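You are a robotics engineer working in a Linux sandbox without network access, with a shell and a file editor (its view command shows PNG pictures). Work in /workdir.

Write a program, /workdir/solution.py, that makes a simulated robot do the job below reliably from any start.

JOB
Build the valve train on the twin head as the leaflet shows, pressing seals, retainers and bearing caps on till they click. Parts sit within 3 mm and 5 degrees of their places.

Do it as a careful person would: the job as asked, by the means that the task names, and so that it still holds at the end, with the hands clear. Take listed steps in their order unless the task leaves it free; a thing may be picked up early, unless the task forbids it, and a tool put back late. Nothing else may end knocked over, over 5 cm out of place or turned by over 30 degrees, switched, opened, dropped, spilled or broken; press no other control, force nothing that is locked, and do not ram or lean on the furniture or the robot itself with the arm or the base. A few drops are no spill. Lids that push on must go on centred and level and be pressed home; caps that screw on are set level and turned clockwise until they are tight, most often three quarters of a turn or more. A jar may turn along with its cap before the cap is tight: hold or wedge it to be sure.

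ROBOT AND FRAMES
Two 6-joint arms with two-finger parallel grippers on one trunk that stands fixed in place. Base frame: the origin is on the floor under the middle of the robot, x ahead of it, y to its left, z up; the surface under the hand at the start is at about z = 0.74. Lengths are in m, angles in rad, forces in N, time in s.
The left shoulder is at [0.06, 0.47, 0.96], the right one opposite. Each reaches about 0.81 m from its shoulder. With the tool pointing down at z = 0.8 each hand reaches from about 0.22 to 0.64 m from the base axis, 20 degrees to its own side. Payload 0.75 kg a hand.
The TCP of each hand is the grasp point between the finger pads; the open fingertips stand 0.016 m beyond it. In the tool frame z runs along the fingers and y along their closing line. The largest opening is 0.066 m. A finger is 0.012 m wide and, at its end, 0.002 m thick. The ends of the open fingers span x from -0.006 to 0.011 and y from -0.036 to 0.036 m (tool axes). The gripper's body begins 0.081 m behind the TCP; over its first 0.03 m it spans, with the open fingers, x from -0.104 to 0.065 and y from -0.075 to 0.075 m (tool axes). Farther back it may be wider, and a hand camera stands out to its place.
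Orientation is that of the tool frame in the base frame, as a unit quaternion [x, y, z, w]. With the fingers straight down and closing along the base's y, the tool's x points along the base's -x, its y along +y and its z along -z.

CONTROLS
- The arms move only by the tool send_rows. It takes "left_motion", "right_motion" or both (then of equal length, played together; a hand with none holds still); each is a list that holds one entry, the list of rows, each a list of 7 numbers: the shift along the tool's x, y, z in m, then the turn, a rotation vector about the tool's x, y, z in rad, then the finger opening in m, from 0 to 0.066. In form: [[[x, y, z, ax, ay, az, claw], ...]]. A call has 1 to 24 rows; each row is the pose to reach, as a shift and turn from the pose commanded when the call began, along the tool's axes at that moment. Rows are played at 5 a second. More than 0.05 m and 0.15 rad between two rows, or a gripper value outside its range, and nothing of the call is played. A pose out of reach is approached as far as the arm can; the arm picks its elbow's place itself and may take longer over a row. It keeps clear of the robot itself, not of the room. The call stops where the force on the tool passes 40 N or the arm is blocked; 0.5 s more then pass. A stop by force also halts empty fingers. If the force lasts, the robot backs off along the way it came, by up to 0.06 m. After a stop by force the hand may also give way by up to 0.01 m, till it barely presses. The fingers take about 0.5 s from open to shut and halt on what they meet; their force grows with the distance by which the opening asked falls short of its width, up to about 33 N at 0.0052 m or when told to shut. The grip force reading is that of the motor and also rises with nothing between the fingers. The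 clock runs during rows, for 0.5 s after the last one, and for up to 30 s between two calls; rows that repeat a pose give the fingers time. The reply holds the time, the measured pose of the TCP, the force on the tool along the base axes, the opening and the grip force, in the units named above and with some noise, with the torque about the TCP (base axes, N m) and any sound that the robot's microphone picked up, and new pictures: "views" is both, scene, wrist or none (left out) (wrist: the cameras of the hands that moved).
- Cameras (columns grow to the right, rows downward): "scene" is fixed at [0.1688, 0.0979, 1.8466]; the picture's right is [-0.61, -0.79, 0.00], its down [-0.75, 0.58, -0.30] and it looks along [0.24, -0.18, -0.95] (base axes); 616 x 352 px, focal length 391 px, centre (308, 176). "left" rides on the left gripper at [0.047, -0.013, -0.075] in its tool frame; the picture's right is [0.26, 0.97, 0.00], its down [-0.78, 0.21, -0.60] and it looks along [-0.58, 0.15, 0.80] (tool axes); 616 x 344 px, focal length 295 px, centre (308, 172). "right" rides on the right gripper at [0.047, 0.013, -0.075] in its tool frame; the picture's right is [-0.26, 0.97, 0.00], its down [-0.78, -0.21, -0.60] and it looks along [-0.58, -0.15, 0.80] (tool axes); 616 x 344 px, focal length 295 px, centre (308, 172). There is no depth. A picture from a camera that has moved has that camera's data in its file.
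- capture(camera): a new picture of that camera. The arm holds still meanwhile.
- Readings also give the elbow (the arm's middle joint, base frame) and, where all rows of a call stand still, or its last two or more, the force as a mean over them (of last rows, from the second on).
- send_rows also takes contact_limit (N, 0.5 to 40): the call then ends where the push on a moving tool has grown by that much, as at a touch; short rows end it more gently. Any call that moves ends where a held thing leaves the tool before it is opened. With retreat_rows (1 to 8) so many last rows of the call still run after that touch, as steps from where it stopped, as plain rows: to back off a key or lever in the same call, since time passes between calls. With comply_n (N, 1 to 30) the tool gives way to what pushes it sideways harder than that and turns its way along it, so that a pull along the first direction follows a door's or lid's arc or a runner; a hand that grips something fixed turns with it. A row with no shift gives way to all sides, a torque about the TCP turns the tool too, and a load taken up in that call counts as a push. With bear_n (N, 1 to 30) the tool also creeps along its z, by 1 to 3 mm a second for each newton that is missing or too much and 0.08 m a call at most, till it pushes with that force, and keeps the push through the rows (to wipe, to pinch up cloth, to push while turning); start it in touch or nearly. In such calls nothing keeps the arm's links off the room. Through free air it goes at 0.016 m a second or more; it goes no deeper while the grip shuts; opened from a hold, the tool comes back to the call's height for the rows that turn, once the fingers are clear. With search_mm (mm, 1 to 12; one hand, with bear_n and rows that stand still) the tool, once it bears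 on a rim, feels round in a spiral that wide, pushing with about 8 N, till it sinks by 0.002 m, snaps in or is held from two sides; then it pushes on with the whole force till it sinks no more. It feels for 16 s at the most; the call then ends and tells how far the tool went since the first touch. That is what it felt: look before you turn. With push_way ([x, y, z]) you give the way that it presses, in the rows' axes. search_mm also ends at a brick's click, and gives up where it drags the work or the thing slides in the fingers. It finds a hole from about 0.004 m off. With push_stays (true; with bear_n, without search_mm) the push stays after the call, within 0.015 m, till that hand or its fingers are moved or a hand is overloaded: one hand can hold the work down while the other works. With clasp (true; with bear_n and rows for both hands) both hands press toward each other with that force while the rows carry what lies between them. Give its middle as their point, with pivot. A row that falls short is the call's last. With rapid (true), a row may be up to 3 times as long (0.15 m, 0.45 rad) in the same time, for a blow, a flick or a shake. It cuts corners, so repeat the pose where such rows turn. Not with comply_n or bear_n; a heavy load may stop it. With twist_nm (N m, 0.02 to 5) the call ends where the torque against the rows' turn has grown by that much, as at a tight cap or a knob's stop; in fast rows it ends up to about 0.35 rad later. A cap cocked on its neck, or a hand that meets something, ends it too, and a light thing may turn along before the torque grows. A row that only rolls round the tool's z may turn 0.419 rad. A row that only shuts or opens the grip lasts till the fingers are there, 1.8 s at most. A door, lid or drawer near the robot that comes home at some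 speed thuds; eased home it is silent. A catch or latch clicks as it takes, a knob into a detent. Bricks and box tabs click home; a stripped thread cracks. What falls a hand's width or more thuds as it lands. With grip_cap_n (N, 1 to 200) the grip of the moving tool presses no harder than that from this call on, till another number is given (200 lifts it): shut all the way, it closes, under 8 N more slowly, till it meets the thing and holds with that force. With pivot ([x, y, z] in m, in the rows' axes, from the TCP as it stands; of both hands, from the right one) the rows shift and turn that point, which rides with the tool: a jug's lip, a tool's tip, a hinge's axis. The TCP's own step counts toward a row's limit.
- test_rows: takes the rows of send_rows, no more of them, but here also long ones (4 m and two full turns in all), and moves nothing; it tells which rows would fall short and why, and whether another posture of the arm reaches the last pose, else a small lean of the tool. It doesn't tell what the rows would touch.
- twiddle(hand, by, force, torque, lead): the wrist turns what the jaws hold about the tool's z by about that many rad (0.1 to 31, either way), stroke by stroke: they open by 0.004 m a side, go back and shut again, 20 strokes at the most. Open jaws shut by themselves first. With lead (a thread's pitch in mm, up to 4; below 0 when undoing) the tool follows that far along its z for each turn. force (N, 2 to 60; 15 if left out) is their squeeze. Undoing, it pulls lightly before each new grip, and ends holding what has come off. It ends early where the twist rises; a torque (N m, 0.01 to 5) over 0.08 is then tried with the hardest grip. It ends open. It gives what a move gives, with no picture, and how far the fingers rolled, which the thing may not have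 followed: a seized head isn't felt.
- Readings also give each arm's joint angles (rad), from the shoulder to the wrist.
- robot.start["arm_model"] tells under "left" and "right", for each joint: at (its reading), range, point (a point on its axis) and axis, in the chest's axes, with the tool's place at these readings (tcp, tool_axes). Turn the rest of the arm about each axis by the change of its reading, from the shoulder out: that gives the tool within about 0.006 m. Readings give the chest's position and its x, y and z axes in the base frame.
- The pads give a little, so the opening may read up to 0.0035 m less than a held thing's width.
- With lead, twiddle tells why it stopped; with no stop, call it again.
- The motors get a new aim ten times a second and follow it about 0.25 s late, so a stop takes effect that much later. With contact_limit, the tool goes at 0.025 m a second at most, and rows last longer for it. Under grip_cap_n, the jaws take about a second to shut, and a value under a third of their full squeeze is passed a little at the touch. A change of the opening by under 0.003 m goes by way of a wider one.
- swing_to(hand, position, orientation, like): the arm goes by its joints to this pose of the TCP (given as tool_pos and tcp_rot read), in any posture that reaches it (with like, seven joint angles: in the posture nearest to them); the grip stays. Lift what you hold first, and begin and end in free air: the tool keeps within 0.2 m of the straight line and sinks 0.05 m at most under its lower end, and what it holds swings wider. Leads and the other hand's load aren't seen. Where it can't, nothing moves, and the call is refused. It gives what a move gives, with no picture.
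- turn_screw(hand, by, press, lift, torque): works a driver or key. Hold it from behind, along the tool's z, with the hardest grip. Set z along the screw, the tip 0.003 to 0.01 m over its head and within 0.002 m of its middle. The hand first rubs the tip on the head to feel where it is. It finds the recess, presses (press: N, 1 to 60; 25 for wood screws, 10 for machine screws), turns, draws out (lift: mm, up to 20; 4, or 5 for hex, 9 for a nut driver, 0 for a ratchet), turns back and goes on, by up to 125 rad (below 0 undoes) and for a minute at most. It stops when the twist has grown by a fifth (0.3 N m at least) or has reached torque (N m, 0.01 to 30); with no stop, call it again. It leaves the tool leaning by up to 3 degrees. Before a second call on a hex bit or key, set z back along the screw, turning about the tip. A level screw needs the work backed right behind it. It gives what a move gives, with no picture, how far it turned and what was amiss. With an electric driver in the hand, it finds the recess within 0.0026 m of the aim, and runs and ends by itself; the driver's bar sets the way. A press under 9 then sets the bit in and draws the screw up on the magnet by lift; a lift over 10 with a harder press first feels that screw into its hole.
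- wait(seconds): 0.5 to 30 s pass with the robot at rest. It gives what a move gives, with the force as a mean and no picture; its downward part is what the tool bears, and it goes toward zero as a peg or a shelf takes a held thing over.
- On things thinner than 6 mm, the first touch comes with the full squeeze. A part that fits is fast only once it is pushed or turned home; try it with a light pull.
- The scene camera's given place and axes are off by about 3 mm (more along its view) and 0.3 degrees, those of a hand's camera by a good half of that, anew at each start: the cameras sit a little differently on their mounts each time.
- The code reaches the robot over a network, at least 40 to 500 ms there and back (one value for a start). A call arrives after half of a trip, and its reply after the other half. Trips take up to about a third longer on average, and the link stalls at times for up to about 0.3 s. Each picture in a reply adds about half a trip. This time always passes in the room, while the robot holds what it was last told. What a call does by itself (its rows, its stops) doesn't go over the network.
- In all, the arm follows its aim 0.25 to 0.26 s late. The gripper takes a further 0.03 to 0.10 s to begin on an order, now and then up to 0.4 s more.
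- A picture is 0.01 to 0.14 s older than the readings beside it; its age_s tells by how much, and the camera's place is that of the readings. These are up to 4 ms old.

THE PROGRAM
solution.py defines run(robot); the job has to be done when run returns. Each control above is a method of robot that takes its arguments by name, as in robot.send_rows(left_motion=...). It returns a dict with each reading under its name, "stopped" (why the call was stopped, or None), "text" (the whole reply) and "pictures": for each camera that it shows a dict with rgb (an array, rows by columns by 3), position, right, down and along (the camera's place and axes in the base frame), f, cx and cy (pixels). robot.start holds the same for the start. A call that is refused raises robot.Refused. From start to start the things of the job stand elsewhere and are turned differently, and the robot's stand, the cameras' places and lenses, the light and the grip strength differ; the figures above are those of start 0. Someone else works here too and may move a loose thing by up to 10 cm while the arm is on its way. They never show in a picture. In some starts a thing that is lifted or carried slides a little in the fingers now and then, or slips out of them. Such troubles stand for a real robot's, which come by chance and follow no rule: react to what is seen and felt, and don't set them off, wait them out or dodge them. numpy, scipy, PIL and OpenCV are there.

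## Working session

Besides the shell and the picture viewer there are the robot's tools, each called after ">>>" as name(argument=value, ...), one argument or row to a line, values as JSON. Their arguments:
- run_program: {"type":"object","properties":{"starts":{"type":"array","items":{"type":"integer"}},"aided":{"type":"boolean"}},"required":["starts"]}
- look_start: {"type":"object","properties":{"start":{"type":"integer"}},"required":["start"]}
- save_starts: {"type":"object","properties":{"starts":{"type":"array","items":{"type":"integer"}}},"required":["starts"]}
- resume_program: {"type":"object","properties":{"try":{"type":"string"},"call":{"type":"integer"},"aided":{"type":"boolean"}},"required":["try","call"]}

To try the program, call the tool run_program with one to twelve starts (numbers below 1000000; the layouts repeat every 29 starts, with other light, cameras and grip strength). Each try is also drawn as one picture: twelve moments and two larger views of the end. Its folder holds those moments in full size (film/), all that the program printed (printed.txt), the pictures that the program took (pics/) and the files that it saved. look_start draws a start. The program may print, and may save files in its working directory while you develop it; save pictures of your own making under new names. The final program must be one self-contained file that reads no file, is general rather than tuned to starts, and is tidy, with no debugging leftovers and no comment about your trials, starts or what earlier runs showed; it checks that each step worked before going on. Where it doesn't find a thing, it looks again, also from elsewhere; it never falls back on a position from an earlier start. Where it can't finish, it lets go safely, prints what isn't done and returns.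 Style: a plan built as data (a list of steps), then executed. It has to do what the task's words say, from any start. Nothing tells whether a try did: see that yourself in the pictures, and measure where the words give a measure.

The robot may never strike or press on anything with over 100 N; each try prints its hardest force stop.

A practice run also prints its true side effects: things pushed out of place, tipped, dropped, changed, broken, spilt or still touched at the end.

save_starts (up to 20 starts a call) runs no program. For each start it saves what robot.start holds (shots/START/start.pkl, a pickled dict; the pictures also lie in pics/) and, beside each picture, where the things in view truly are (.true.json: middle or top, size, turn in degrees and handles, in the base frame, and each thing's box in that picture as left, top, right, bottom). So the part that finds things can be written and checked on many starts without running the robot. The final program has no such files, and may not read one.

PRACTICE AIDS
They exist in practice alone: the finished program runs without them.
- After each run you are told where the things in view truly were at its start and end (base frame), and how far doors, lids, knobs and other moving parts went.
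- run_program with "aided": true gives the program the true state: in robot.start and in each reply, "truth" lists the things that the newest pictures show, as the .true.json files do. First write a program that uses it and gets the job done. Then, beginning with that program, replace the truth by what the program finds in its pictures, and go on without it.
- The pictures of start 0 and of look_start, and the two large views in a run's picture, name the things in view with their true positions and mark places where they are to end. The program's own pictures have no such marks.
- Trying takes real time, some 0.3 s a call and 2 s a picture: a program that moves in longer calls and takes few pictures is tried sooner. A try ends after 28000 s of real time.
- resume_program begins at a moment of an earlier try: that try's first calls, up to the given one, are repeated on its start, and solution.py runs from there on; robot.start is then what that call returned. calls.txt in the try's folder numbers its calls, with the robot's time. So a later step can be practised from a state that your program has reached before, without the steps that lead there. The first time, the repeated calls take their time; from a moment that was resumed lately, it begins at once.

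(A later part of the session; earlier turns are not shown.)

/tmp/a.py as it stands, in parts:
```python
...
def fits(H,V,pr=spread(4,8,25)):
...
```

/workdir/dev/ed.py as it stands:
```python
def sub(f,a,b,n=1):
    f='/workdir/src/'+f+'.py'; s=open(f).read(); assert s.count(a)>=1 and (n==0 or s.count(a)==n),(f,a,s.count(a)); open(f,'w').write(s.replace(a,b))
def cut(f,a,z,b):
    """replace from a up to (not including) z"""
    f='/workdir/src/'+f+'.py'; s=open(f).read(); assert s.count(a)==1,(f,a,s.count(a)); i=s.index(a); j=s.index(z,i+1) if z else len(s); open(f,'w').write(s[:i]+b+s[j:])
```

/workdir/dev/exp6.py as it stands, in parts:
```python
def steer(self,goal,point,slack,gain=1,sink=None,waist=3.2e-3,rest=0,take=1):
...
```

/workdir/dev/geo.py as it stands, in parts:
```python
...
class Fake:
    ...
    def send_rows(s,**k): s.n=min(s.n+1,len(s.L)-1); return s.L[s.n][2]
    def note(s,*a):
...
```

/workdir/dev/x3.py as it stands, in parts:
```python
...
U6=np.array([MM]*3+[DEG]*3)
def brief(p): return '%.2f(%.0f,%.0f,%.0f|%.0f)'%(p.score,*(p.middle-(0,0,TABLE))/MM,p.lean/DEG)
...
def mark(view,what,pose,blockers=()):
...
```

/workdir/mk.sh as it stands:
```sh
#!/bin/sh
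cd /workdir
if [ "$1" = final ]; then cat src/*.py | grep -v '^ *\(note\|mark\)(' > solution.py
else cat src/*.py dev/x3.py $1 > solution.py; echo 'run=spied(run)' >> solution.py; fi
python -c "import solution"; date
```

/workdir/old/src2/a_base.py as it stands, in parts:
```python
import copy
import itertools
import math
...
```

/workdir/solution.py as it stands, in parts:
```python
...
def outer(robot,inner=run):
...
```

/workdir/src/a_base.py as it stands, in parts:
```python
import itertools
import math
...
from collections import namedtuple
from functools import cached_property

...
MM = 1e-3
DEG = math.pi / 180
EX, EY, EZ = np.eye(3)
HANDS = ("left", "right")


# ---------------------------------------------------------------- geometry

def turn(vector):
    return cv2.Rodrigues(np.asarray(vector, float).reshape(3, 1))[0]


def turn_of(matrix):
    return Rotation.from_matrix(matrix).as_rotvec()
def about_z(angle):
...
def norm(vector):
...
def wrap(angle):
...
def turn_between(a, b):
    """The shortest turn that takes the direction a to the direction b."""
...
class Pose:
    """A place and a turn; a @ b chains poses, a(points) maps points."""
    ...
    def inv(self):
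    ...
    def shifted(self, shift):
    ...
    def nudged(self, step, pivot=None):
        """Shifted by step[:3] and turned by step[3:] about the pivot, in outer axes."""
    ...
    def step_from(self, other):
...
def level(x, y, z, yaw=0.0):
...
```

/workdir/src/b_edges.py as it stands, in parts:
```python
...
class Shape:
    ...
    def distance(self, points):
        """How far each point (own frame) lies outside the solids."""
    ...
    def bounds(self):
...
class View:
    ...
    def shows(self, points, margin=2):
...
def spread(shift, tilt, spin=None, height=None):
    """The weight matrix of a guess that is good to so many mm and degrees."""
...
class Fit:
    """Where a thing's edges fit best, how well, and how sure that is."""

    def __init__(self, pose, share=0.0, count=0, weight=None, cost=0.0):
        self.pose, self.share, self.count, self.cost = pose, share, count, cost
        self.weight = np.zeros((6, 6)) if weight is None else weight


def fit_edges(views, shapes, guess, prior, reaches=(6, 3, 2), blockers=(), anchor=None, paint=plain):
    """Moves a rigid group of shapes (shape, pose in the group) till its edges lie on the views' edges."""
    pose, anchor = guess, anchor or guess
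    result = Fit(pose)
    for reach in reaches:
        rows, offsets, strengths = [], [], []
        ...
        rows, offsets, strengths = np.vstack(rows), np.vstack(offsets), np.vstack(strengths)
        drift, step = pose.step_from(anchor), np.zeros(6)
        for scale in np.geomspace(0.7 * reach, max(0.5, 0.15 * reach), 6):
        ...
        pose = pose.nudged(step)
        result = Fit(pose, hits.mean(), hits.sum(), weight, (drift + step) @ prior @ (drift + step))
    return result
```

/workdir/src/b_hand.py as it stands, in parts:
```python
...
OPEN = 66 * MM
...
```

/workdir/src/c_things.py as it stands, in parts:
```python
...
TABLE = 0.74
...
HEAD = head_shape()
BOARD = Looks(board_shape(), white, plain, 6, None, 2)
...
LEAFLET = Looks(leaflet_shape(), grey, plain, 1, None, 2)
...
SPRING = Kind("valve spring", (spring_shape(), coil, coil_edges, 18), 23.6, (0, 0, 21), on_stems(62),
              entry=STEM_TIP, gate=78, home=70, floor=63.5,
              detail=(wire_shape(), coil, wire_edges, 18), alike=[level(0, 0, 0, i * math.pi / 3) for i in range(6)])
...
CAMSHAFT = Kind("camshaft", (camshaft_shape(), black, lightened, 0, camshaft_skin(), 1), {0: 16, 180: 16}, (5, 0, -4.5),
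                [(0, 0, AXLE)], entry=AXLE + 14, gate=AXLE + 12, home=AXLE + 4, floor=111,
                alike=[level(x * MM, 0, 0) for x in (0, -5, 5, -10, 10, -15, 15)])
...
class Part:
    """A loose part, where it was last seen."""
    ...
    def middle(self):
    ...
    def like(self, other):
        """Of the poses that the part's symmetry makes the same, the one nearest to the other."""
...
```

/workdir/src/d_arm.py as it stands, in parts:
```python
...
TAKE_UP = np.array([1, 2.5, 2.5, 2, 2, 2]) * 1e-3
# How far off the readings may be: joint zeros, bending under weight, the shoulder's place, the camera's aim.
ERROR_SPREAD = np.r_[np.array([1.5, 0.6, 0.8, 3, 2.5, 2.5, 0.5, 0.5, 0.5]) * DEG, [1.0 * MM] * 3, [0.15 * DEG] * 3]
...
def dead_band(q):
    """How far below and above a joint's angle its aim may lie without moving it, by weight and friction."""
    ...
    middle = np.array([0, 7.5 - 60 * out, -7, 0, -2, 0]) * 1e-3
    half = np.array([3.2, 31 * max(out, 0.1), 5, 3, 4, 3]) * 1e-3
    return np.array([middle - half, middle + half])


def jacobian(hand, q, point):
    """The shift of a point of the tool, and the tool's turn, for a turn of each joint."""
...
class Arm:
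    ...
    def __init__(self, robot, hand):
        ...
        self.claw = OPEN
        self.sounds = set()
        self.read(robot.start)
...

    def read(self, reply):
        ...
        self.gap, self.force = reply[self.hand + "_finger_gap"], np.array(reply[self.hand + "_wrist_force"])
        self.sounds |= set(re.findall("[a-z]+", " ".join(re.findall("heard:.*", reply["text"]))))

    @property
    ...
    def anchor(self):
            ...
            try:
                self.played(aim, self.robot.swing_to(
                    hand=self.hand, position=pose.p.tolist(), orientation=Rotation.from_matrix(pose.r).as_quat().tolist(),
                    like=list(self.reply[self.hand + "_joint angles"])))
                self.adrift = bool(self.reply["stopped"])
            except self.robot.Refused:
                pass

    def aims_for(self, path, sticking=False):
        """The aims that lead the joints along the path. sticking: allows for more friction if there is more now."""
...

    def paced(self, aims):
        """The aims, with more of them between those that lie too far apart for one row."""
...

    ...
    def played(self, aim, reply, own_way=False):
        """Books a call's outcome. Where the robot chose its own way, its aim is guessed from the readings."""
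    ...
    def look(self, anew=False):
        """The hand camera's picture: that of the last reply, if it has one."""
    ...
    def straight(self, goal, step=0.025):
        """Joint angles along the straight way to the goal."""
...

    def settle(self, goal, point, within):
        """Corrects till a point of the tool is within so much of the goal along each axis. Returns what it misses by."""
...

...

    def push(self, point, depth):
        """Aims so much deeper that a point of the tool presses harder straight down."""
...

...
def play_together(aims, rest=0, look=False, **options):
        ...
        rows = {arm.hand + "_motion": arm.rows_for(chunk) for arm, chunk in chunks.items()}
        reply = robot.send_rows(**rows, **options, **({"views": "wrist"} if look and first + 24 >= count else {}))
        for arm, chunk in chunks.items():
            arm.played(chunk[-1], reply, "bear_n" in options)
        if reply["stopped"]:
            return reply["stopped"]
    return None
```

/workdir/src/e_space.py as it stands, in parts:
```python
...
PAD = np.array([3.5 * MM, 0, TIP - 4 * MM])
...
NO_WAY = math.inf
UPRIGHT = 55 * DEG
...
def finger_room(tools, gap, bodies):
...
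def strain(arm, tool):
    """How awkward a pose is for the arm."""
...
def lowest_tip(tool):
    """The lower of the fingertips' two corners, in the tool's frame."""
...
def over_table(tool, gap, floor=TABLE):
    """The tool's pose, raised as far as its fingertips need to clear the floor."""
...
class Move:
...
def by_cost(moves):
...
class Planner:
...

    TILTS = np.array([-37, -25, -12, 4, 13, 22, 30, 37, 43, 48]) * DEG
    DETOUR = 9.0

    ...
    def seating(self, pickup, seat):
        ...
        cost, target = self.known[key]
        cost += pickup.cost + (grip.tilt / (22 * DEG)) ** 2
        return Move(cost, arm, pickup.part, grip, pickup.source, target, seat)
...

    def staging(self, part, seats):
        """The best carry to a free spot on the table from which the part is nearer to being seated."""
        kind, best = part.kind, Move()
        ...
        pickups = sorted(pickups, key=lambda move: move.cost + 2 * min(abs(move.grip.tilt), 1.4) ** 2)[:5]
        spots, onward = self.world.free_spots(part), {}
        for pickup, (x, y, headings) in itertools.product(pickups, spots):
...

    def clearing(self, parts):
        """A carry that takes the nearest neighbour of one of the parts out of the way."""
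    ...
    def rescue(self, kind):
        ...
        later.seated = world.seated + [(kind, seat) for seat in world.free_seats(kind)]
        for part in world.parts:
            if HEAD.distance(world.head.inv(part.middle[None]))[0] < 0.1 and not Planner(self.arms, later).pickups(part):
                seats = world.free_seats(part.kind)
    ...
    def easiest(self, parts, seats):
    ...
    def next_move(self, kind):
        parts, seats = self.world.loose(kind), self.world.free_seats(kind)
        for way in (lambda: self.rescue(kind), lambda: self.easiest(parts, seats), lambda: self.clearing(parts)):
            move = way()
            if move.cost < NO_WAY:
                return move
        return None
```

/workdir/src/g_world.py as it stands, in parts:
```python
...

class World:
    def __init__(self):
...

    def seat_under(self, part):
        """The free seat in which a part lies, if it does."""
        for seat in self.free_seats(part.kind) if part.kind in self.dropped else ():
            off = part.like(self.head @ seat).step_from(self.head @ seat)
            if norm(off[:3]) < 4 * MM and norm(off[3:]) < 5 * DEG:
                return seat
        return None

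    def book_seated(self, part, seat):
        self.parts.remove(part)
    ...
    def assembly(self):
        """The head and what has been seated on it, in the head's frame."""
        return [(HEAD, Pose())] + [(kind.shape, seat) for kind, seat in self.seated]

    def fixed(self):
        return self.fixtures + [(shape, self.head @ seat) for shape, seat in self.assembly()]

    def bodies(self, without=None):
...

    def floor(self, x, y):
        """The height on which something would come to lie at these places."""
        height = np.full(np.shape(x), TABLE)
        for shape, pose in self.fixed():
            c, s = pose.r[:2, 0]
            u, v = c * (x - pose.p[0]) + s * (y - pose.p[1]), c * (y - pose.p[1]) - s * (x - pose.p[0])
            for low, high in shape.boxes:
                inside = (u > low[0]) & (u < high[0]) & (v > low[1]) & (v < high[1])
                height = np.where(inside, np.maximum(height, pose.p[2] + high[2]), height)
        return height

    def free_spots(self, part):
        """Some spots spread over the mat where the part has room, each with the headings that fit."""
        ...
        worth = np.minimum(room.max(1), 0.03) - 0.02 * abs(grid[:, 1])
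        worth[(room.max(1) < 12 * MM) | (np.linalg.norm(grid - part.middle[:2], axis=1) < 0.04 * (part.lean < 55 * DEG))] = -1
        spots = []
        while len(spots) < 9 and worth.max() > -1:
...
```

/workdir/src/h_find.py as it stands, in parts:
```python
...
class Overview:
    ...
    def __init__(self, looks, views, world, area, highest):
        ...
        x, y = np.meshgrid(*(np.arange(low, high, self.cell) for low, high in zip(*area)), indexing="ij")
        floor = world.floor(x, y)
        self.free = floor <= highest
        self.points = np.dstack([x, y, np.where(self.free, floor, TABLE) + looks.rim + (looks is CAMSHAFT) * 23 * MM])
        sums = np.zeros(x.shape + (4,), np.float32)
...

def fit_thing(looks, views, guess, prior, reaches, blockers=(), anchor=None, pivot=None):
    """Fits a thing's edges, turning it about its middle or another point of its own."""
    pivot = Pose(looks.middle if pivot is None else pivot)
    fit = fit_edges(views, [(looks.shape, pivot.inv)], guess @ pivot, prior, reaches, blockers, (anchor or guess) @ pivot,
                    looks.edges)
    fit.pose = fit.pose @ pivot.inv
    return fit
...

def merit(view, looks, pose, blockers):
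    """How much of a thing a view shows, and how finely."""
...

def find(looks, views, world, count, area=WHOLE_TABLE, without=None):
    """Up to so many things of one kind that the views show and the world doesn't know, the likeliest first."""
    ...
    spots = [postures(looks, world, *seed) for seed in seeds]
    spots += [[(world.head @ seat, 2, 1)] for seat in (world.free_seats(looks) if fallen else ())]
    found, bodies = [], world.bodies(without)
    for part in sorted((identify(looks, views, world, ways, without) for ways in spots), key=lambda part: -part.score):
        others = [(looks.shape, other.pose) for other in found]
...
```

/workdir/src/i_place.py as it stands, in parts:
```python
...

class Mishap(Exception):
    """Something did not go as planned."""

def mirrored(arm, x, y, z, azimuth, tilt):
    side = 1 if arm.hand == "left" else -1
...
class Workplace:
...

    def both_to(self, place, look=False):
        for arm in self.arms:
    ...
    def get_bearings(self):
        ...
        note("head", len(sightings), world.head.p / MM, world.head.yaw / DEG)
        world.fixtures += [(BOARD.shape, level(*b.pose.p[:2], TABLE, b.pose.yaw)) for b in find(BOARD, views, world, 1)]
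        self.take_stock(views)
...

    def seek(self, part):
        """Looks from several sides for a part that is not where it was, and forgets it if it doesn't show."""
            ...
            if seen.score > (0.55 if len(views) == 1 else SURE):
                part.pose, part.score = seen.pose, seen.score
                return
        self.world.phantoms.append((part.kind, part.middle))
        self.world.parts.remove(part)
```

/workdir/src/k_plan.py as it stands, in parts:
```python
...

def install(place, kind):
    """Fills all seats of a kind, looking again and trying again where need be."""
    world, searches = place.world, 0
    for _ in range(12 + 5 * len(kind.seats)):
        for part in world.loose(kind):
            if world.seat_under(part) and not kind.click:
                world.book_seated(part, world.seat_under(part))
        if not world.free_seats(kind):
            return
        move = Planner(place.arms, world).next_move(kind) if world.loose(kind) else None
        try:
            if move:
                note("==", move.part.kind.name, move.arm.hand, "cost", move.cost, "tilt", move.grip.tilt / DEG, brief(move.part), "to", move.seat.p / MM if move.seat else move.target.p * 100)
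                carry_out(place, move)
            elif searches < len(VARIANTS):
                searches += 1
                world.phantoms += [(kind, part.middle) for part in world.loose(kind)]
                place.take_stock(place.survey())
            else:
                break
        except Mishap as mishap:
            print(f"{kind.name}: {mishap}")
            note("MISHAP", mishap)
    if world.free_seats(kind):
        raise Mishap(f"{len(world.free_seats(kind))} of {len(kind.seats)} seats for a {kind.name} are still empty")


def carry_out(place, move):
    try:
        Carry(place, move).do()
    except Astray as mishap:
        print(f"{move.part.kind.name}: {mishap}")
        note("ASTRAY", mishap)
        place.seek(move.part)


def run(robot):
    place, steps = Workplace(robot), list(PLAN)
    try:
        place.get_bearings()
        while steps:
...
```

View /workdir/v/a.png

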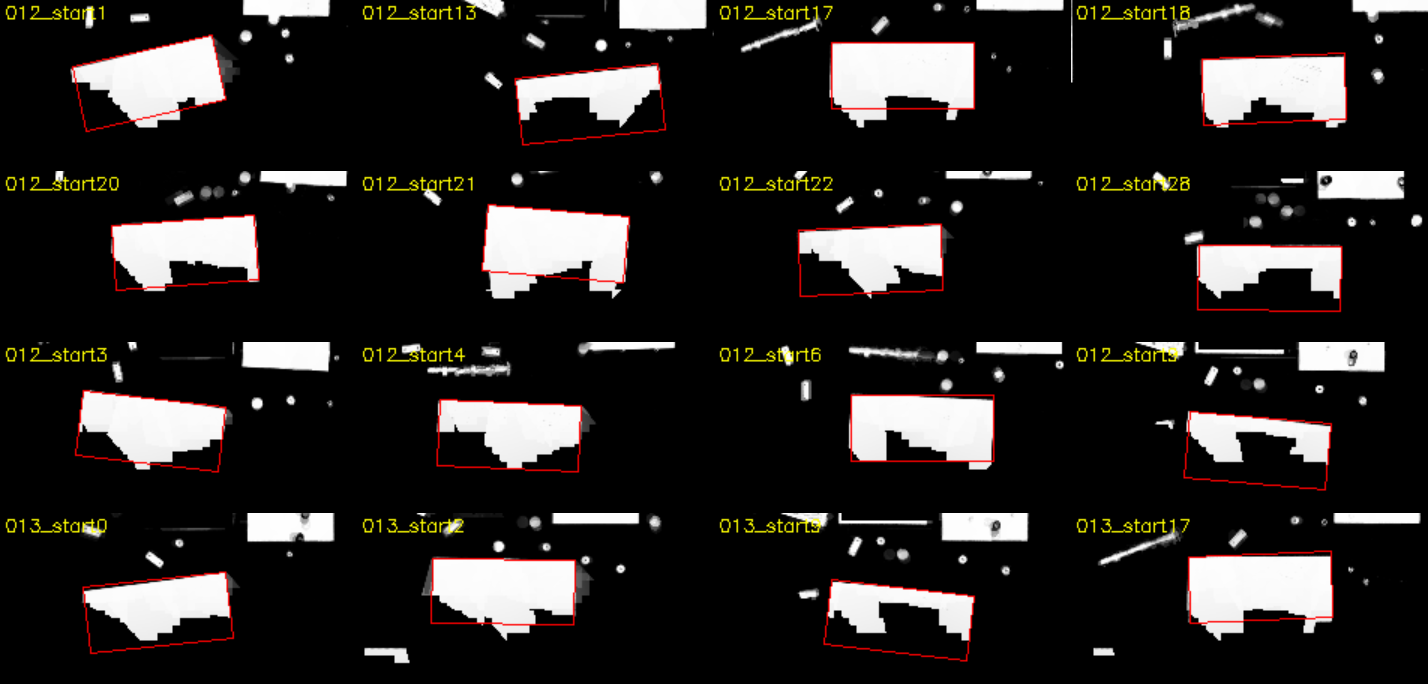

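```bash
cd /workdir && export OMP_NUM_THREADS=1 && python - <<'E'
exec(open('/workdir/dev/ed.py').read())
sub('a_base','from functools import cached_property','from contextlib import suppress\nfrom functools import cached_property')
sub('a_base','import itertools','import copy\nimport itertools')
sub('a_base','''HANDS = ("left", "right")
''','''HANDS = ("left", "right")


class Mishap(Exception):
    """Something did not go as planned."""


class Astray(Mishap):
    """A part is not where it was taken to be."""
''')
# ---- arm
sub('d_arm','''# How far off the readings may be''','''# How far off each of the three shifts and three turns may stay in a careful step.
SLACK = np.r_[np.array([0.25, 0.25, 0.8]) * MM, np.array([1, 1, 2]) * DEG]
# How far off the readings may be''')
sub('d_arm','half = np.array([3.2,','half = np.array([2.4,')
sub('d_arm','self.sounds = set()','self.clicked = False')
sub('d_arm','''        self.sounds |= set(re.findall("[a-z]+", " ".join(re.findall("heard:.*", reply["text"]))))
''','''        for sound in re.findall("snap|click|pop", " ".join(re.findall("heard:.*", reply["text"]))):
            self.clicked = sound != "pop"
''')
cut('d_arm','    def aims_for(','    def paced','''    def aims_for(self, path, careful=False):
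        """The aims that lead the joints along the path. careful: takes up the friction slowly, as it is now."""
        aims, last, play = [], self.q, self.aim - self.q
        for q in path:
            low, high = dead_band(q)
            if careful:
                low, high = np.minimum(low, play), np.maximum(high, play)
            play = np.clip(play + (high - low) * (q - last) / TAKE_UP * (0.4 if careful else 1), low, high)
            aims.append(q + play)
            last = q
        return aims

''')
cut('d_arm','    def settle(','    def push(','''    def steer(self, goal, point, slack=SLACK):
        """One careful step of a point of the tool toward the goal. The shoulder, which has much friction, only sinks."""
        miss = (goal @ Pose(point)).step_from(self.pose @ Pose(point)) * (0.8, 0.8, 1, 0.8, 0.8, 0.8)
        levers = jacobian(self.hand, self.q, point) / slack[:, None]
        for shoulder in (0.01, 1e-5):
            ease = np.diag(1 / np.array([0.01, shoulder, 0.01, 0.006, 0.012, 0.015]))
            step = np.linalg.lstsq(np.vstack([levers, ease]), np.r_[miss / slack, np.zeros(6)], rcond=None)[0]
            if step[1] > 0:
                break
        return self.play(self.aims_for([self.q + step], careful=True), rest=2)

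    def settle(self, goal, point):
        """Steers a point of the tool down to the goal. Returns how far it stays above."""
        for _ in range(4):
            miss = self.miss(goal, point)
            if norm(miss[:2]) > 1.3 * MM or miss[2] < -1 * MM:
                self.steer(goal, point)
        return -self.miss(goal, point)[2]

''')
sub('d_arm','''        reply = robot.send_rows(**rows, **options, **({"views": "wrist"} if look and first + 24 >= count else {}))
''','''        try:
            reply = robot.send_rows(**rows, **options, **({"views": "wrist"} if look and first + 24 >= count else {}))
        except robot.Refused as refusal:
            raise Mishap(f"a move was refused ({refusal})") from refusal
''')
sub('d_arm','''            try:
                self.played(aim, self.robot.swing_to(''','''            with suppress(self.robot.Refused):
                self.played(aim, self.robot.swing_to(''')
sub('d_arm','''            except self.robot.Refused:
                pass
''','')
# ---- planner
sub('e_space','[-37, -25, -12, 4, 13, 22, 30, 37, 43, 48]','[-37, -25, -12, 4, 13, 20, 26, 32, 40, 48]')
sub('e_space','DETOUR = 9.0','DETOUR = 7.0')
sub('e_space','(grip.tilt / (22 * DEG)) ** 2','(grip.tilt / (22 * DEG)) ** 4')
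sub('e_space','''    def staging(self, part, seats):
        """The best carry to a free spot on the table from which the part is nearer to being seated."""''','''    def staging(self, part, seats, away_from=None):
        """The best carry to a free spot on the table from which the part is nearer to being seated."""''')
sub('e_space','self.world.free_spots(part), {}','self.world.free_spots(part, away_from), {}')
cut('e_space','    def clearing(','        for part in world.parts:\n            if HEAD','''    def clearing(self, part, seats):
        """A carry that takes the nearest neighbour out of a part's way, if it is its neighbours that hinder."""
        def gap(other):
            return other.kind.shape.distance(other.pose.inv(part.middle[None]))[0]

        neighbours = sorted((other for other in self.world.parts if other is not part and gap(other) < 0.1), key=gap)
        cleared = copy.copy(self.world)
        cleared.parts = [other for other in cleared.parts if other not in neighbours]
        if neighbours and Planner(self.arms, cleared).easiest([part], seats).cost < NO_WAY:
            for other in neighbours:
                move = self.staging(other, [], away_from=part)
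                if move.cost < NO_WAY:
                    return move
        return Move()

    def rescue(self, kind):
        """A carry that fetches a part from where it would be walled in once the seats of this kind are filled."""
        world, later = self.world, copy.copy(self.world)
        later.parts = []
        later.seated = world.seated + [(kind, seat) for seat in world.free_seats(kind)]
''')
cut('e_space','        for way in (lambda',None,'''        for way in (lambda: self.rescue(kind), lambda: self.easiest(parts, seats),
                    lambda: by_cost(self.clearing(part, seats) for part in parts)):
            move = way()
            if move.cost < NO_WAY:
                return move
        return None
''')
# ---- world
sub('g_world','def free_spots(self, part):','def free_spots(self, part, away_from=None):')
sub('g_world','''        worth[(room.max(1) < 12 * MM) | (np.linalg.norm(grid - part.middle[:2], axis=1) < 0.04 * (part.lean < 55 * DEG))] = -1
''','''        shunned = 0.14 + kind.size[0] / 2 if away_from else 0.04 * (part.lean < UPRIGHT)
        worth[(room.max(1) < 12 * MM) | (np.linalg.norm(grid - (away_from or part).middle[:2], axis=1) < shunned)] = -1
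''')
cut('g_world','    def seat_under(','    def book_seated','''    def seat_under(self, part):
        """The free seat in or just over which a part has lodged, if it has."""
        for seat in self.free_seats(part.kind) if part.kind in self.dropped else ():
            off = part.like(self.head @ seat).step_from(self.head @ seat)
            if norm(off[:2]) < 6 * MM and -4 * MM < off[2] < 25 * MM and norm(off[3:]) < 20 * DEG:
                return seat
        return None

''')
# ---- finding
sub('h_find','''def merit(''','''def best_fit(fits):
    """The fit that explains most; the first one unless another is clearly better."""
    return max(fits, key=lambda fit: fit.share + 0.04 * (fit is fits[0]))


def fit_closely(kind, view, guesses, prior, distance, blockers=(), pivot=None):
    """The best fit to a close view that starts from one of the guesses, turning about the part's middle or a pivot."""
    def best(looks, starts):
        return best_fit([fit_thing(looks, [view], start, prior, reaches_for(view, start, distance), blockers,
                                   None if pivot is None else start.inv(pivot)) for start in starts])

    fit = best(kind, guesses)
    if kind.alike:
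        fit = best(kind.detail, [fit.pose @ other for other in kind.alike])
    fit.pose = Part(kind, fit.pose).like(guesses[0])
    return fit


def fit_head(view, world, guess, seat, distance, blockers):
    """Where the head stands in a close view of a seat, by its edges and those of what sits firmly on it."""
    loose = (SPRING.shape, CAMSHAFT.shape)
    shapes = [(shape, seat.inv @ pose) for shape, pose in world.assembly() if shape not in loose]
    blockers = blockers + [(shape, guess @ pose) for shape, pose in world.assembly() if shape in loose]
    starts = [guess @ seat @ Pose(shift) for shift in around(distance, EX, EY)]
    fit = best_fit([fit_edges([view], shapes, start, spread(1.5, 0.4), reaches_for(view, start, distance), blockers)
                    for start in starts])
    note("head", fit.share, fit.count, fit.pose.step_from(starts[0]) / U6)
    mark(view, shapes, fit.pose, blockers)
    return fit.pose @ seat.inv if fit.share > 0.3 else guess


def around(distance, *axes):
    """No shift and, if a single fit can't be trusted to reach so far, shifts each way along the axes."""
    return [np.zeros(3)] + [side * distance * axis for axis in axes for side in (1, -1) if distance > 3 * MM]


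def shows_seated(view, world, kind, seat):
    """Whether a close view shows a part of this kind right down in the seat."""
    head = fit_head(view, world, world.head, seat, 4 * MM, [(kind.shape, world.head @ seat)])
    guesses = [(head @ seat).shifted(height * MM * EZ) for height in (0, 6, 12)]
    blockers = [(shape, head @ pose) for shape, pose in world.assembly()]
    fit = fit_closely(kind, view, guesses, spread(1, 2, 1, 2), 3 * MM, blockers)
    ends = np.outer((-0.45, 0.45), kind.size * (EX if kind.large else EZ)) + kind.middle
    off = fit.pose(ends) - guesses[0](ends)
    note("confirm", fit.share, fit.count, likeness(kind, view, fit.pose)[0], off / MM)
    mark(view, kind, fit.pose, blockers)
    return fit.share > 0.33 and fit.count > 25 and abs(off).max() < 4 * MM


def merit(''')
sub('h_find','def fit_thing(looks, views, guess, prior, reaches, blockers=(), anchor=None, pivot=None):','def fit_thing(looks, views, guess, prior, reaches, blockers=(), pivot=None):')
sub('h_find','''    fit = fit_edges(views, [(looks.shape, pivot.inv)], guess @ pivot, prior, reaches, blockers, (anchor or guess) @ pivot,
                    looks.edges)
''','''    fit = fit_edges(views, [(looks.shape, pivot.inv)], guess @ pivot, prior, reaches, blockers, looks.edges)
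''')
sub('b_edges','blockers=(), anchor=None, paint=plain):','blockers=(), paint=plain):')
sub('b_edges','''    pose, anchor = guess, anchor or guess
    result = Fit(pose)
''','''    pose, result = guess, Fit(guess)
''')
sub('b_edges','pose.step_from(anchor)','pose.step_from(guess)')
sub('b_edges','''share=0.0, count=0, weight=None, cost=0.0):
        self.pose, self.share, self.count, self.cost = pose, share, count, cost''','''share=0.0, count=0, weight=None):
        self.pose, self.share, self.count = pose, share, count''')
sub('b_edges',', weight, (drift + step) @ prior @ (drift + step))',', weight)')
sub('h_find','''    spots += [[(world.head @ seat, 2, 1)] for seat in (world.free_seats(looks) if fallen else ())]
    found, bodies = [], world.bodies(without)
''','''    for seat in world.free_seats(looks) if fallen else ():
        if (area[0] < (world.head @ seat).p[:2]).all() and ((world.head @ seat).p[:2] < area[1]).all():
            spots.append([((world.head @ seat).shifted(height * MM * EZ), 3, 0.9) for height in (0, 6, 12, 18)])
    found, bodies = [], world.obstacles(without)
''')
sub('h_find','''def find(looks,''','''def find_leaflet(views, world):
    """The room that the leaflet takes up, if it shows."""
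    seeds = Overview(LEAFLET, views, world, BACK_OF_TABLE, TABLE + 8 * MM).seeds(1)
    return [(LEAFLET.shape, level(x, y, TABLE, wrap(2 * heading) / 2)) for (x, y, _), heading in seeds]


def find(looks,''')
sub('h_find','''        floor = world.floor(x, y)
        self.free = floor <= highest
''','''        floor = world.floor(x, y)
        self.free = (floor <= highest) & (world.floor(x, y, world.keep_out[1:]) == TABLE)
''')
sub('g_world','''    def floor(self, x, y):
        """The height on which something would come to lie at these places."""
        height = np.full(np.shape(x), TABLE)
        for shape, pose in self.fixed():
            c, s = pose.r[:2, 0]
            u, v = c * (x - pose.p[0]) + s * (y - pose.p[1]), c * (y - pose.p[1]) - s * (x - pose.p[0])
            for low, high in shape.boxes:
                inside = (u > low[0]) & (u < high[0]) & (v > low[1]) & (v < high[1])
                height = np.where(inside, np.maximum(height, pose.p[2] + high[2]), height)
        return height
''','''    def floor(self, x, y):
        """The height on which something would come to lie at these places."""
        return top_at(x, y, self.fixed())
''')
sub('g_world','''class World:''','''def top_at(x, y, bodies):
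    """The height of the table, or of the highest block of the level bodies on it, at these places."""
    height = np.full(np.shape(x), TABLE)
    for shape, pose in bodies:
        c, s = pose.r[:2, 0]
        u, v = c * (x - pose.p[0]) + s * (y - pose.p[1]), c * (y - pose.p[1]) - s * (x - pose.p[0])
        for low, high in shape.boxes:
            inside = (u > low[0]) & (u < high[0]) & (v > low[1]) & (v < high[1])
            height = np.where(inside, np.maximum(height, pose.p[2] + high[2]), height)
    return height


class World:''')
sub('h_find','(world.floor(x, y, world.keep_out[1:]) == TABLE)','(top_at(x, y, world.keep_out) == TABLE)')
# ---- place
cut('i_place','class Mishap(Exception)','def mirrored','')
sub('i_place','''        world.fixtures += [(BOARD''','''        world.keep_out += find_leaflet(views, world)
        world.fixtures += [(BOARD''')
sub('i_place','''    def seek(self, part):''','''    def check_seated(self, part, seat, views=()):
        """Books a part as seated if these views, or others from elsewhere, show it so. Returns whether they do."""
        spot = (self.world.head @ seat)(part.kind.middle)
        seated = any(shows_seated(view, self.world, part.kind, seat) for view in itertools.chain(views, self.look_around(spot)))
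        if seated:
            self.world.book_seated(part, seat)
        return seated

    def seek(self, part):''')
sub('i_place','''                part.pose, part.score = seen.pose, seen.score
                return
''','''                part.pose, part.score = seen.pose, seen.score
                return
''')
E
cat > src/j_carry.py <<'E'


# ---------------------------------------------------------------- carrying one part

def in_axes(weight, r):
    """A weight matrix given in the axes r, in base axes."""
    both = np.kron(np.eye(2), r)
    return both @ weight @ both.T


def tilt_of(tool):
    return -math.asin(tool.r[2, 0])


class Carry:
    """One move in the doing: takes the part, then seats it or sets it down."""

    STEP = 4.5 * MM

    def __init__(self, place, move):
        self.place, self.world, self.move = place, place.world, move
        self.arm, self.part, self.grip, self.kind = move.arm, move.part, move.grip, move.part.kind
        self.head = self.world.head
        self.held = None
        turns = (0.4, 0.4, 0.15) if self.kind.large else (1, 1, 2 if self.kind.round else 0.6)
        self.slack = np.r_[SLACK[:3], np.array(turns) * DEG]

    def do(self):
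        self.place.park(but=self.arm)
        if not self.approach():
            return
        try:
            self.take()
            if self.move.seat:
                self.seat()
            else:
                self.set_down(self.move.target)
        except Mishap:
            self.withdraw()
            raise
        if self.move.seat:
            self.confirm()

    # ---- picking up

    @property
    def grasp(self):
        return self.grip.grasp(self.part.pose)

    def approach(self):
        """Looks at the part from close above. Returns whether the move still suits the way it lies."""
        arm, part, source = self.arm, self.part, self.move.source
        part.pose, arm.claw = source, OPEN
        hover = (self.grasp @ Pose((8 * MM, 0, -45 * MM))).shifted((0.08 if self.kind.large else 0.02) * EZ)
        self.place.travel(arm, hover, look=True)
        seen = self.place.spot(part, [arm.look()], 0.02)
        if seen.score < SURE:
            raise Astray("it is not where it was seen")
        part.pose, part.score = seen.like(source), seen.score
        change = part.pose.step_from(source)
        note("change", change / U6)
        if norm(change[:3]) > 15 * MM or norm(change[3:]) > 15 * DEG:
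            return False
        for other in self.world.parts:
            if other is not part and norm(other.middle - part.middle) < 0.07 and norm(change[:2]) < 6 * MM:
                other.pose = other.pose.shifted(change[:3] * (1, 1, 0))
        return finger_room([self.grasp], self.grip.opening, self.world.obstacles(without=part))[0] > -2 * MM

    def take(self):
        arm, part, kind, grip = self.arm, self.part, self.kind, self.grip
        top = part.pose(corners_of(kind))[:, 2].max()
        rise = np.clip(top + 4 * MM - self.grasp(lowest_tip(self.grasp))[2], 8 * MM, 22 * MM)
        arm.claw = grip.opening
        arm.run(arm.straight(self.grasp.shifted(rise * EZ)), rest=1, look=True)
        view, play = arm.look(), 0.7 + 3 * (part.lean > 4 * DEG)
        fit = fit_closely(kind, view, [part.pose], spread(2, play, 2, 0.8), 3 * MM, self.world.bodies(without=part))
        note("mouth", fit.share, fit.count, likeness(kind, view, fit.pose)[0], fit.pose.step_from(part.pose) / U6)
        mark(view, kind, fit.pose)
        if fit.share < 0.25:
            raise Astray("it has gone from between the fingers")
        part.pose = fit.pose
        goal = self.grasp
        arm.run(arm.straight(goal.shifted(2.5 * MM * EZ), step=8 * MM))
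        if arm.settle(goal, PAD) > 3 * MM:
            self.fail_grip("the fingers met something on their way down")
        note("at", arm.miss(goal, PAD) / MM, arm.force)
        arm.grip(0)
        note("shut", arm.gap / MM, arm.miss(goal, PAD) / MM)
        if not self.gripping:
            self.fail_grip("the fingers did not close on it")
        held, pad = arm.pose.inv @ part.pose, grip.tool(PAD)
        across = held.r @ about_z(grip.azimuth) @ EY
        self.held = held.nudged(np.r_[0, -held(pad)[1], 0, turn_of(turn_between(across, EY))], held(pad))
        self.rise()

    def fail_grip(self, why):
        self.world.failed_grips.append(self.grasp)
        raise Astray(why)

    @property
    def gripping(self):
        return self.arm.claw == 0 and abs(self.arm.gap - self.grip.width + 1 * MM) < 3 * MM

    def check_grip(self):
        if not self.gripping:
            raise Astray("it has slipped out of the fingers")

    @property
    def load(self):
        return self.held(corners_of(self.kind, 3))

    def rise(self):
        """Goes straight up till the fingers, and what they hold, are clear of what stands below."""
        arm = self.arm
        points = arm.pose(self.load if self.held and self.gripping else lowest_tip(arm.pose)[None])
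        tops = [pose(np.array(shape.bounds))[:, 2].max() for shape, pose in self.world.bodies(without=self.part)
                if shape.distance(pose.inv(points)).min() < 0.03]
        tops += [] if self.held else [self.part.pose(corners_of(self.kind))[:, 2].max() - 10 * MM]
        height = max(max(tops, default=0) + 15 * MM, HEADROOM) - points[:, 2].min()
        arm.run(arm.straight(arm.pose.shifted(max(height, 10 * MM) * EZ), step=15 * MM))

    def carry_to(self, tool):
        self.check_grip()
        try:
            self.place.travel(self.arm, tool, self.load, self.part, look=True)
        finally:
            self.check_grip()

    def withdraw(self):
        """After a mishap: puts back what is still held, and takes the open hand out of the way."""
        arm = self.arm
        for _ in range(2):
            if self.held and self.gripping:
                with suppress(Mishap):
                    self.rise()
                    return self.set_down(self.move.source)
        if self.held:
            self.world.dropped.add(self.kind)
            x, y, _ = (arm.pose @ self.held)(self.kind.middle)
            self.part.pose = resting(self.kind, x, y, (arm.pose @ self.held).yaw, 0, float(self.world.floor(x, y)))
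        self.held = None
        arm.grip(max(self.grip.parting, arm.gap + 4 * MM))
        self.rise()
        arm.grip(OPEN)

    # ---- putting down

    def sight_part(self, view, distance):
        """Sees how the part sits in the fingers, where it may have slid or turned."""
        tool = self.arm.pose
        sigma = np.r_[np.array([3, 0.5, 3]) * MM, np.array([1, 6, 1]) * DEG]
        prior, guess = in_axes(np.diag(sigma ** -2.0), tool.r), tool @ self.held
        slips = [np.r_[shift, 0, 0, 0] for shift in around(1.5 * distance, tool.r[:, 0], tool.r[:, 2])]
        slips += [np.r_[0, 0, 0, angle * DEG * tool.r[:, 1]] for angle in (-5, 5, -11, 11, -19, 19, -28, 28)]
        guesses = [guess.nudged(slip, tool(PAD)) for slip in slips]
        fit = fit_closely(self.kind, view, guesses, prior, distance, pivot=tool(PAD))
        note("hold", fit.share, fit.count, (tool.inv @ fit.pose @ guess.inv @ tool @ Pose(PAD)).step_from(Pose(PAD)) / U6)
        mark(view, self.kind, fit.pose)
        if fit.share > 0.25:
            self.held = tool.inv @ fit.pose
        return fit.share > 0.25

    def tool_to_rest(self, target):
        """The tool's pose that brings the part down at the target, turned rightly if the arm can do that."""
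        tool = target @ self.held.inv
        if strain(self.arm, tool) == NO_WAY or not -48 * DEG < tilt_of(tool) < 55 * DEG:
            tool = target @ self.grip.tool
            tool = tool.shifted((target(corners_of(self.kind))[:, 2].min() - tool(self.load)[:, 2].min()) * EZ)
        return over_table(tool, self.grip.opening)

    def set_down(self, target):
        arm, kind = self.arm, self.kind
        self.carry_to(self.tool_to_rest(target).shifted(0.06 * EZ))
        self.sight_part(arm.look(), 4 * MM)
        goal = self.tool_to_rest(target)
        arm.run(arm.straight(goal.shifted(6 * MM * EZ)))
        self.check_grip()
        arm.run(arm.straight(goal.shifted(-2 * MM * EZ), step=3 * MM))
        note("set", -arm.miss(goal, PAD) / MM, arm.force)
        self.part.pose = target
        if not kind.large:
            lean = round(self.part.lean / (math.pi / 2)) * math.pi / 2
            heading = math.atan2(target.r[1, 2], target.r[0, 2]) if lean == math.pi / 2 else target.yaw
            x, y, _ = self.part.middle
            self.part.pose = resting(kind, x, y, heading, lean, float(self.world.floor(x, y)))
        self.let_go(self.grip.opening)
        self.rise()

    def let_go(self, opening):
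        self.arm.ease()
        self.held = None
        self.arm.grip(opening)

    # ---- seating

    @property
    def target(self):
        """Where the part belongs, by the latest sight of the head."""
        return self.head @ self.world.head.inv @ self.move.target

    def tool_for(self, height):
        return (self.target @ self.held.inv).shifted(height * EZ)

    @property
    def height(self):
        return (self.arm.pose @ self.held).p[2] - self.target.p[2]

    @property
    def offside(self):
        """How far the part's foot is beside its seat, at whichever end is worse."""
        half = np.zeros(3) if self.kind.round else 0.4 * self.kind.size * (1, 1, 0)
        return np.linalg.norm(self.arm.miss(self.tool_for(0), self.held([half, -half]))[:, :2], axis=1).max()

    @property
    def lowest(self):
        """The height down to which the fingers can take the part."""
        tool = self.tool_for(0)
        return max(self.kind.floor + 0.5 * MM - tool(lowest_tip(tool))[2] + self.target.p[2], -1.5 * MM)

    @property
    def is_in(self):
        return self.height < self.kind.home or (self.kind.click and self.arm.clicked)

    def sight(self, distance):
        """Sees the part in the fingers, and where the head stands as this arm, in this posture, reckons."""
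        arm, view = self.arm, self.arm.look()
        self.check_grip()
        if not self.sight_part(view, distance):
            raise Mishap("it is not clear how it sits in the fingers")
        self.head = fit_head(view, self.world, self.head, self.move.seat, distance, [(self.kind.shape, arm.pose @ self.held)])
        tool = self.tool_for(max(self.lowest, 0))
        if (not -12 * DEG < tilt_of(tool) < max(self.grip.tilt, 25 * DEG) + 10 * DEG or strain(arm, tool) == NO_WAY
                or self.lowest > self.kind.home - 1 * MM):
            raise Mishap("it has shifted too far in the fingers")

    def centre(self, height):
        """Brings the part's foot exactly over its seat, sinking no lower than the height."""
        for _ in range(4):
            note("centre", self.height / MM, -self.arm.miss(self.tool_for(0), self.held.p)[:2] / MM, self.offside / MM)
            if self.offside > 0.6 * MM:
                self.arm.steer(self.tool_for(max(self.height - 0.5 * MM, height)), self.held.p, self.slack * (1, 1, 2, 1, 1, 1))

    def lower(self, end):
        """Lowers the part step by step to a height over its seat, or till something holds it up or turns it aside."""
        arm, stalls, unloaded = self.arm, 0, math.inf
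        while self.height > end + 0.8 * MM and stalls < 2 and not (self.kind.click and arm.clicked):
            before, step = self.height, min(self.height - end, self.STEP)
            stopped = arm.steer(self.tool_for(before - step), self.held.p, self.slack)
            note("lower", (before - step) / MM, -arm.miss(self.tool_for(0), self.held.p) / MM, arm.force)
            self.check_grip()
            stalls = stalls + 1 if before - self.height < 0.4 * step else 0
            unloaded = min(unloaded, max(arm.force[2], 2))
            if stopped or arm.force[2] > unloaded + 9 or self.offside > 5 * MM:
                break

    def feel_round(self, width):
        """Lets the arm feel for the fit. Returns whether the part sank, and takes the seat to be where it did."""
        arm, before = self.arm, self.height
        arm.play([], rest=4, bear_n=8, search_mm=width, push_way=(arm.pose.r.T @ -EZ).tolist())
        note("felt", -arm.miss(self.tool_for(0), self.held.p) / MM, arm.force)
        self.check_grip()
        sank = before - self.height > 1.8 * MM and self.offside < (width + 3) * MM
        if sank:
            self.held = arm.pose.inv @ self.target.shifted(self.height * EZ)
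        return sank

    def insert(self, width):
        """From above the seat: takes aim and goes down as far as the fingers can. Returns whether the part is in."""
        arm, kind = self.arm, self.kind
        self.sight(4 * MM)
        arm.run(arm.straight(self.tool_for(kind.entry + 8 * MM)), rest=1, look=True)
        self.sight(2 * MM)
        if kind.entry - kind.gate > 5 * MM:
            self.centre(kind.entry + 3 * MM)
            self.lower(kind.gate + 7 * MM)
            if self.height > kind.gate + 10 * MM:
                return False
            self.sight(2 * MM)
        self.centre(kind.gate + 3 * MM)
        self.lower(self.lowest)
        for _ in range(2):
            if self.is_in or self.offside > 5 * MM or not self.feel_round(width):
                break
            self.lower(self.lowest)
        return self.is_in and self.offside < 5 * MM

    def press(self, point):
        """Presses harder bit by bit till the part clicks."""
        arm = self.arm
        for _ in range(7):
            if arm.clicked or arm.force[2] > 26 or arm.push(point, 2.5 * MM):
                break
            note("press", arm.pose(point)[2] / MM - self.target.p[2] / MM, arm.force)

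    def press_on_top(self):
        """Presses a part that has been let go with the fingertips on its top."""
        arm, top = self.arm, self.target(self.kind.shape.bounds[1] * EZ)
        tip = lowest_tip(arm.pose)
        touch = arm.pose.shifted(top - arm.pose(tip))
        arm.run(arm.straight(arm.pose.shifted((top[2] + 14 * MM - arm.pose(tip)[2]) * EZ)))
        arm.claw = min(0.55 * self.grip.width, 16 * MM)
        arm.run(arm.straight(touch.shifted(11 * MM * EZ)), rest=2)
        for height in (7, 3, -1):
            arm.steer(touch.shifted(height * MM * EZ), tip)
        self.press(tip)
        arm.ease()
        arm.run(arm.straight(arm.pose.shifted(6 * MM * EZ)))

    def seat(self):
        arm, kind = self.arm, self.kind
        for width in (3, 4):
            self.carry_to(self.tool_for(kind.entry + 22 * MM))
            arm.clicked = False
            if self.insert(width):
                break
            arm.ease()
            self.rise()
        else:
            self.world.failed_grips.append(self.tool_for(0))
            raise Mishap("it does not go into its seat")
        if kind.click and self.lowest <= 0:
            self.press(self.held.p)
        self.part.pose = self.target
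        self.let_go(self.grip.parting)
        for _ in range(2):
            if kind.click and not arm.clicked:
                self.press_on_top()
        self.rise()

    def confirm(self):
        """Books the part as seated if it has clicked and not come off since or, if it has no catch, shows in its seat."""
        arm, kind, seat = self.arm, self.kind, self.move.seat
        arm.claw = OPEN
        if kind.click and arm.clicked:
            self.world.book_seated(self.part, seat)
        elif kind.click or not self.place.check_seated(self.part, seat, [] if kind.large else [arm.look(anew=True)]):
            self.world.dropped.add(kind)
            raise Astray("it is not home in its seat")
E
python - <<'E'
exec(open('/workdir/dev/ed.py').read())
cut('k_plan','def install(',None,'''def install(place, kind):
    """Fills all seats of a kind, looking again and trying again where need be."""
    world, searches = place.world, 0
    for _ in range(15 + 6 * len(kind.seats)):
        if not world.free_seats(kind):
            return
        try:
            move = Planner(place.arms, world).next_move(kind) if world.loose(kind) else None
            if move:
                note("==", move.part.kind.name, move.arm.hand, "cost", move.cost, "tilt", move.grip.tilt / DEG, brief(move.part), "to", move.seat.p / MM if move.seat else move.target.p * 100)
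                carry_out(place, move)
            elif searches < len(VARIANTS):
                searches += 1
                world.phantoms += [(kind, part.middle) for part in world.loose(kind)]
                place.take_stock(place.survey())
                place.check_lodged(kind)
            else:
                break
        except Mishap as mishap:
            print(f"{kind.name}: {mishap}")
            note("MISHAP", mishap)
    if world.free_seats(kind):
        raise Mishap(f"{len(world.free_seats(kind))} of {len(kind.seats)} seats for a {kind.name} are still empty")


def carry_out(place, move):
    try:
        Carry(place, move).do()
    except Astray as mishap:
        print(f"{move.part.kind.name}: {mishap}")
        note("ASTRAY", mishap)
        place.seek(move.part)
        place.check_lodged(move.part.kind)


def run(robot):
    place, steps = Workplace(robot), list(PLAN)
    try:
        place.get_bearings()
        while steps:
            install(place, steps[0].kind)
            print("Done:", steps.pop(0).words)
    except Mishap as mishap:
        print("Giving up:", mishap)
        for step in steps:
            print("Not done:", step.words)
    place.stand_clear()
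''')
sub('i_place','''    def seek(self, part):''','''    def check_lodged(self, kind):
        """Books those parts without a catch that have come to lie rightly in a seat."""
        for part in self.world.loose(kind):
            seat = self.world.seat_under(part)
            if seat and not kind.click:
                self.check_seated(part, seat)

    def seek(self, part):''')
sub('i_place','''    def both_to(''','''    def stand_clear(self):
        for _ in range(3):
            with suppress(Mishap):
                return self.park()

    def both_to(''')
sub('g_world','''        return [(HEAD, Pose())] + [(kind.shape, seat) for kind, seat in self.seated]

    def fixed(self):
        return self.fixtures + [(shape, self.head @ seat) for shape, seat in self.assembly()]
''','''        return [(HEAD, Pose())] + [(kind.shape, seat) for kind, seat in self.seated]

    def fixed(self):
        return self.fixtures + [(shape, self.head @ seat) for shape, seat in self.assembly() if self.head]
''')
E
./mk.sh; sed -n 1,40p dev/t6.py
```

```text
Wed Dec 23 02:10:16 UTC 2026
exec(open('/workdir/dev/sv.py').read())
import time
from multiprocessing import Pool
def one(run):
    out=[]; V,h,T,A=survey_of(run); W=World(); W.head=labelled(h,V); out.append(f'{run[4:]} yaw {W.head.yaw/DEG:.0f}')
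    for k,name,n in ((BOARD,'board',1),(HOUSING,'housing',1),(CAMSHAFT,'camshaft',1),(REST,'rest',1),(SPRING,'valve spring',4),(SEAL,'seal',4),(RETAINER,'retainer',4),(CAP,'cap',2),(TAPPET,'tappet',4)):
        t0=time.time(); F=find(k,V,W,n+1); tt=[t for t in T if t['name'].endswith(name)]; s=f'  {name[-7:]:7s} {time.time()-t0:3.0f}s'
        for i,p in enumerate(F):
            t=min(tt,key=lambda t:norm(p.middle-t['centre']),default=None); d=norm(p.middle-t['centre'])/MM if t else 999
            s+=' |' if i==n else ''
            if d<25:
                tt.remove(t); s+=f' {p.score:.2f}:{d:.0f}'
                if k.round and (abs(p.lean/DEG-t['tilt'])>5 or t['tilt']>5): s+=f"({p.lean/DEG:.0f}/{t['tilt']})"
                if not k.round and abs(wrap(len(k.spins)*(p.pose.yaw-t['yaw']*DEG)))>.1: s+='(YAW)'
            else: s+=f' {p.score:.2f}?'+(f'[{p.middle[0]*100:.0f},{p.middle[1]*100:.0f},{p.middle[2]*100:.0f},{p.lean/DEG:.0f}]' if i<n else '')
        out.append(s+''.join(f" MISS{t['centre']}{t['tilt']}" for t in tt))
        if isinstance(k,Kind): W.parts+=F[:n]
        else: W.fixtures+=[(k.shape,level(*p.pose.p[:2],TABLE,p.pose.yaw)) for p in F[:n]]
    pickle.dump([(p.kind.name,p.pose.p,p.pose.r,p.score) for p in W.parts]+[('board' if s is BOARD.shape else 'rest',p.p,p.r,1) for s,p in W.fixtures[1:]],open(f'v/found_{run}.pkl','wb'))
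    return '\n'.join(out)
if __name__=='__main__':
    with Pool(2) as P:
        for o in P.imap(one,[r for r in RUNS if len(sys.argv)<2 or r.split('start')[1] in sys.argv[1:]]): print(o)
```

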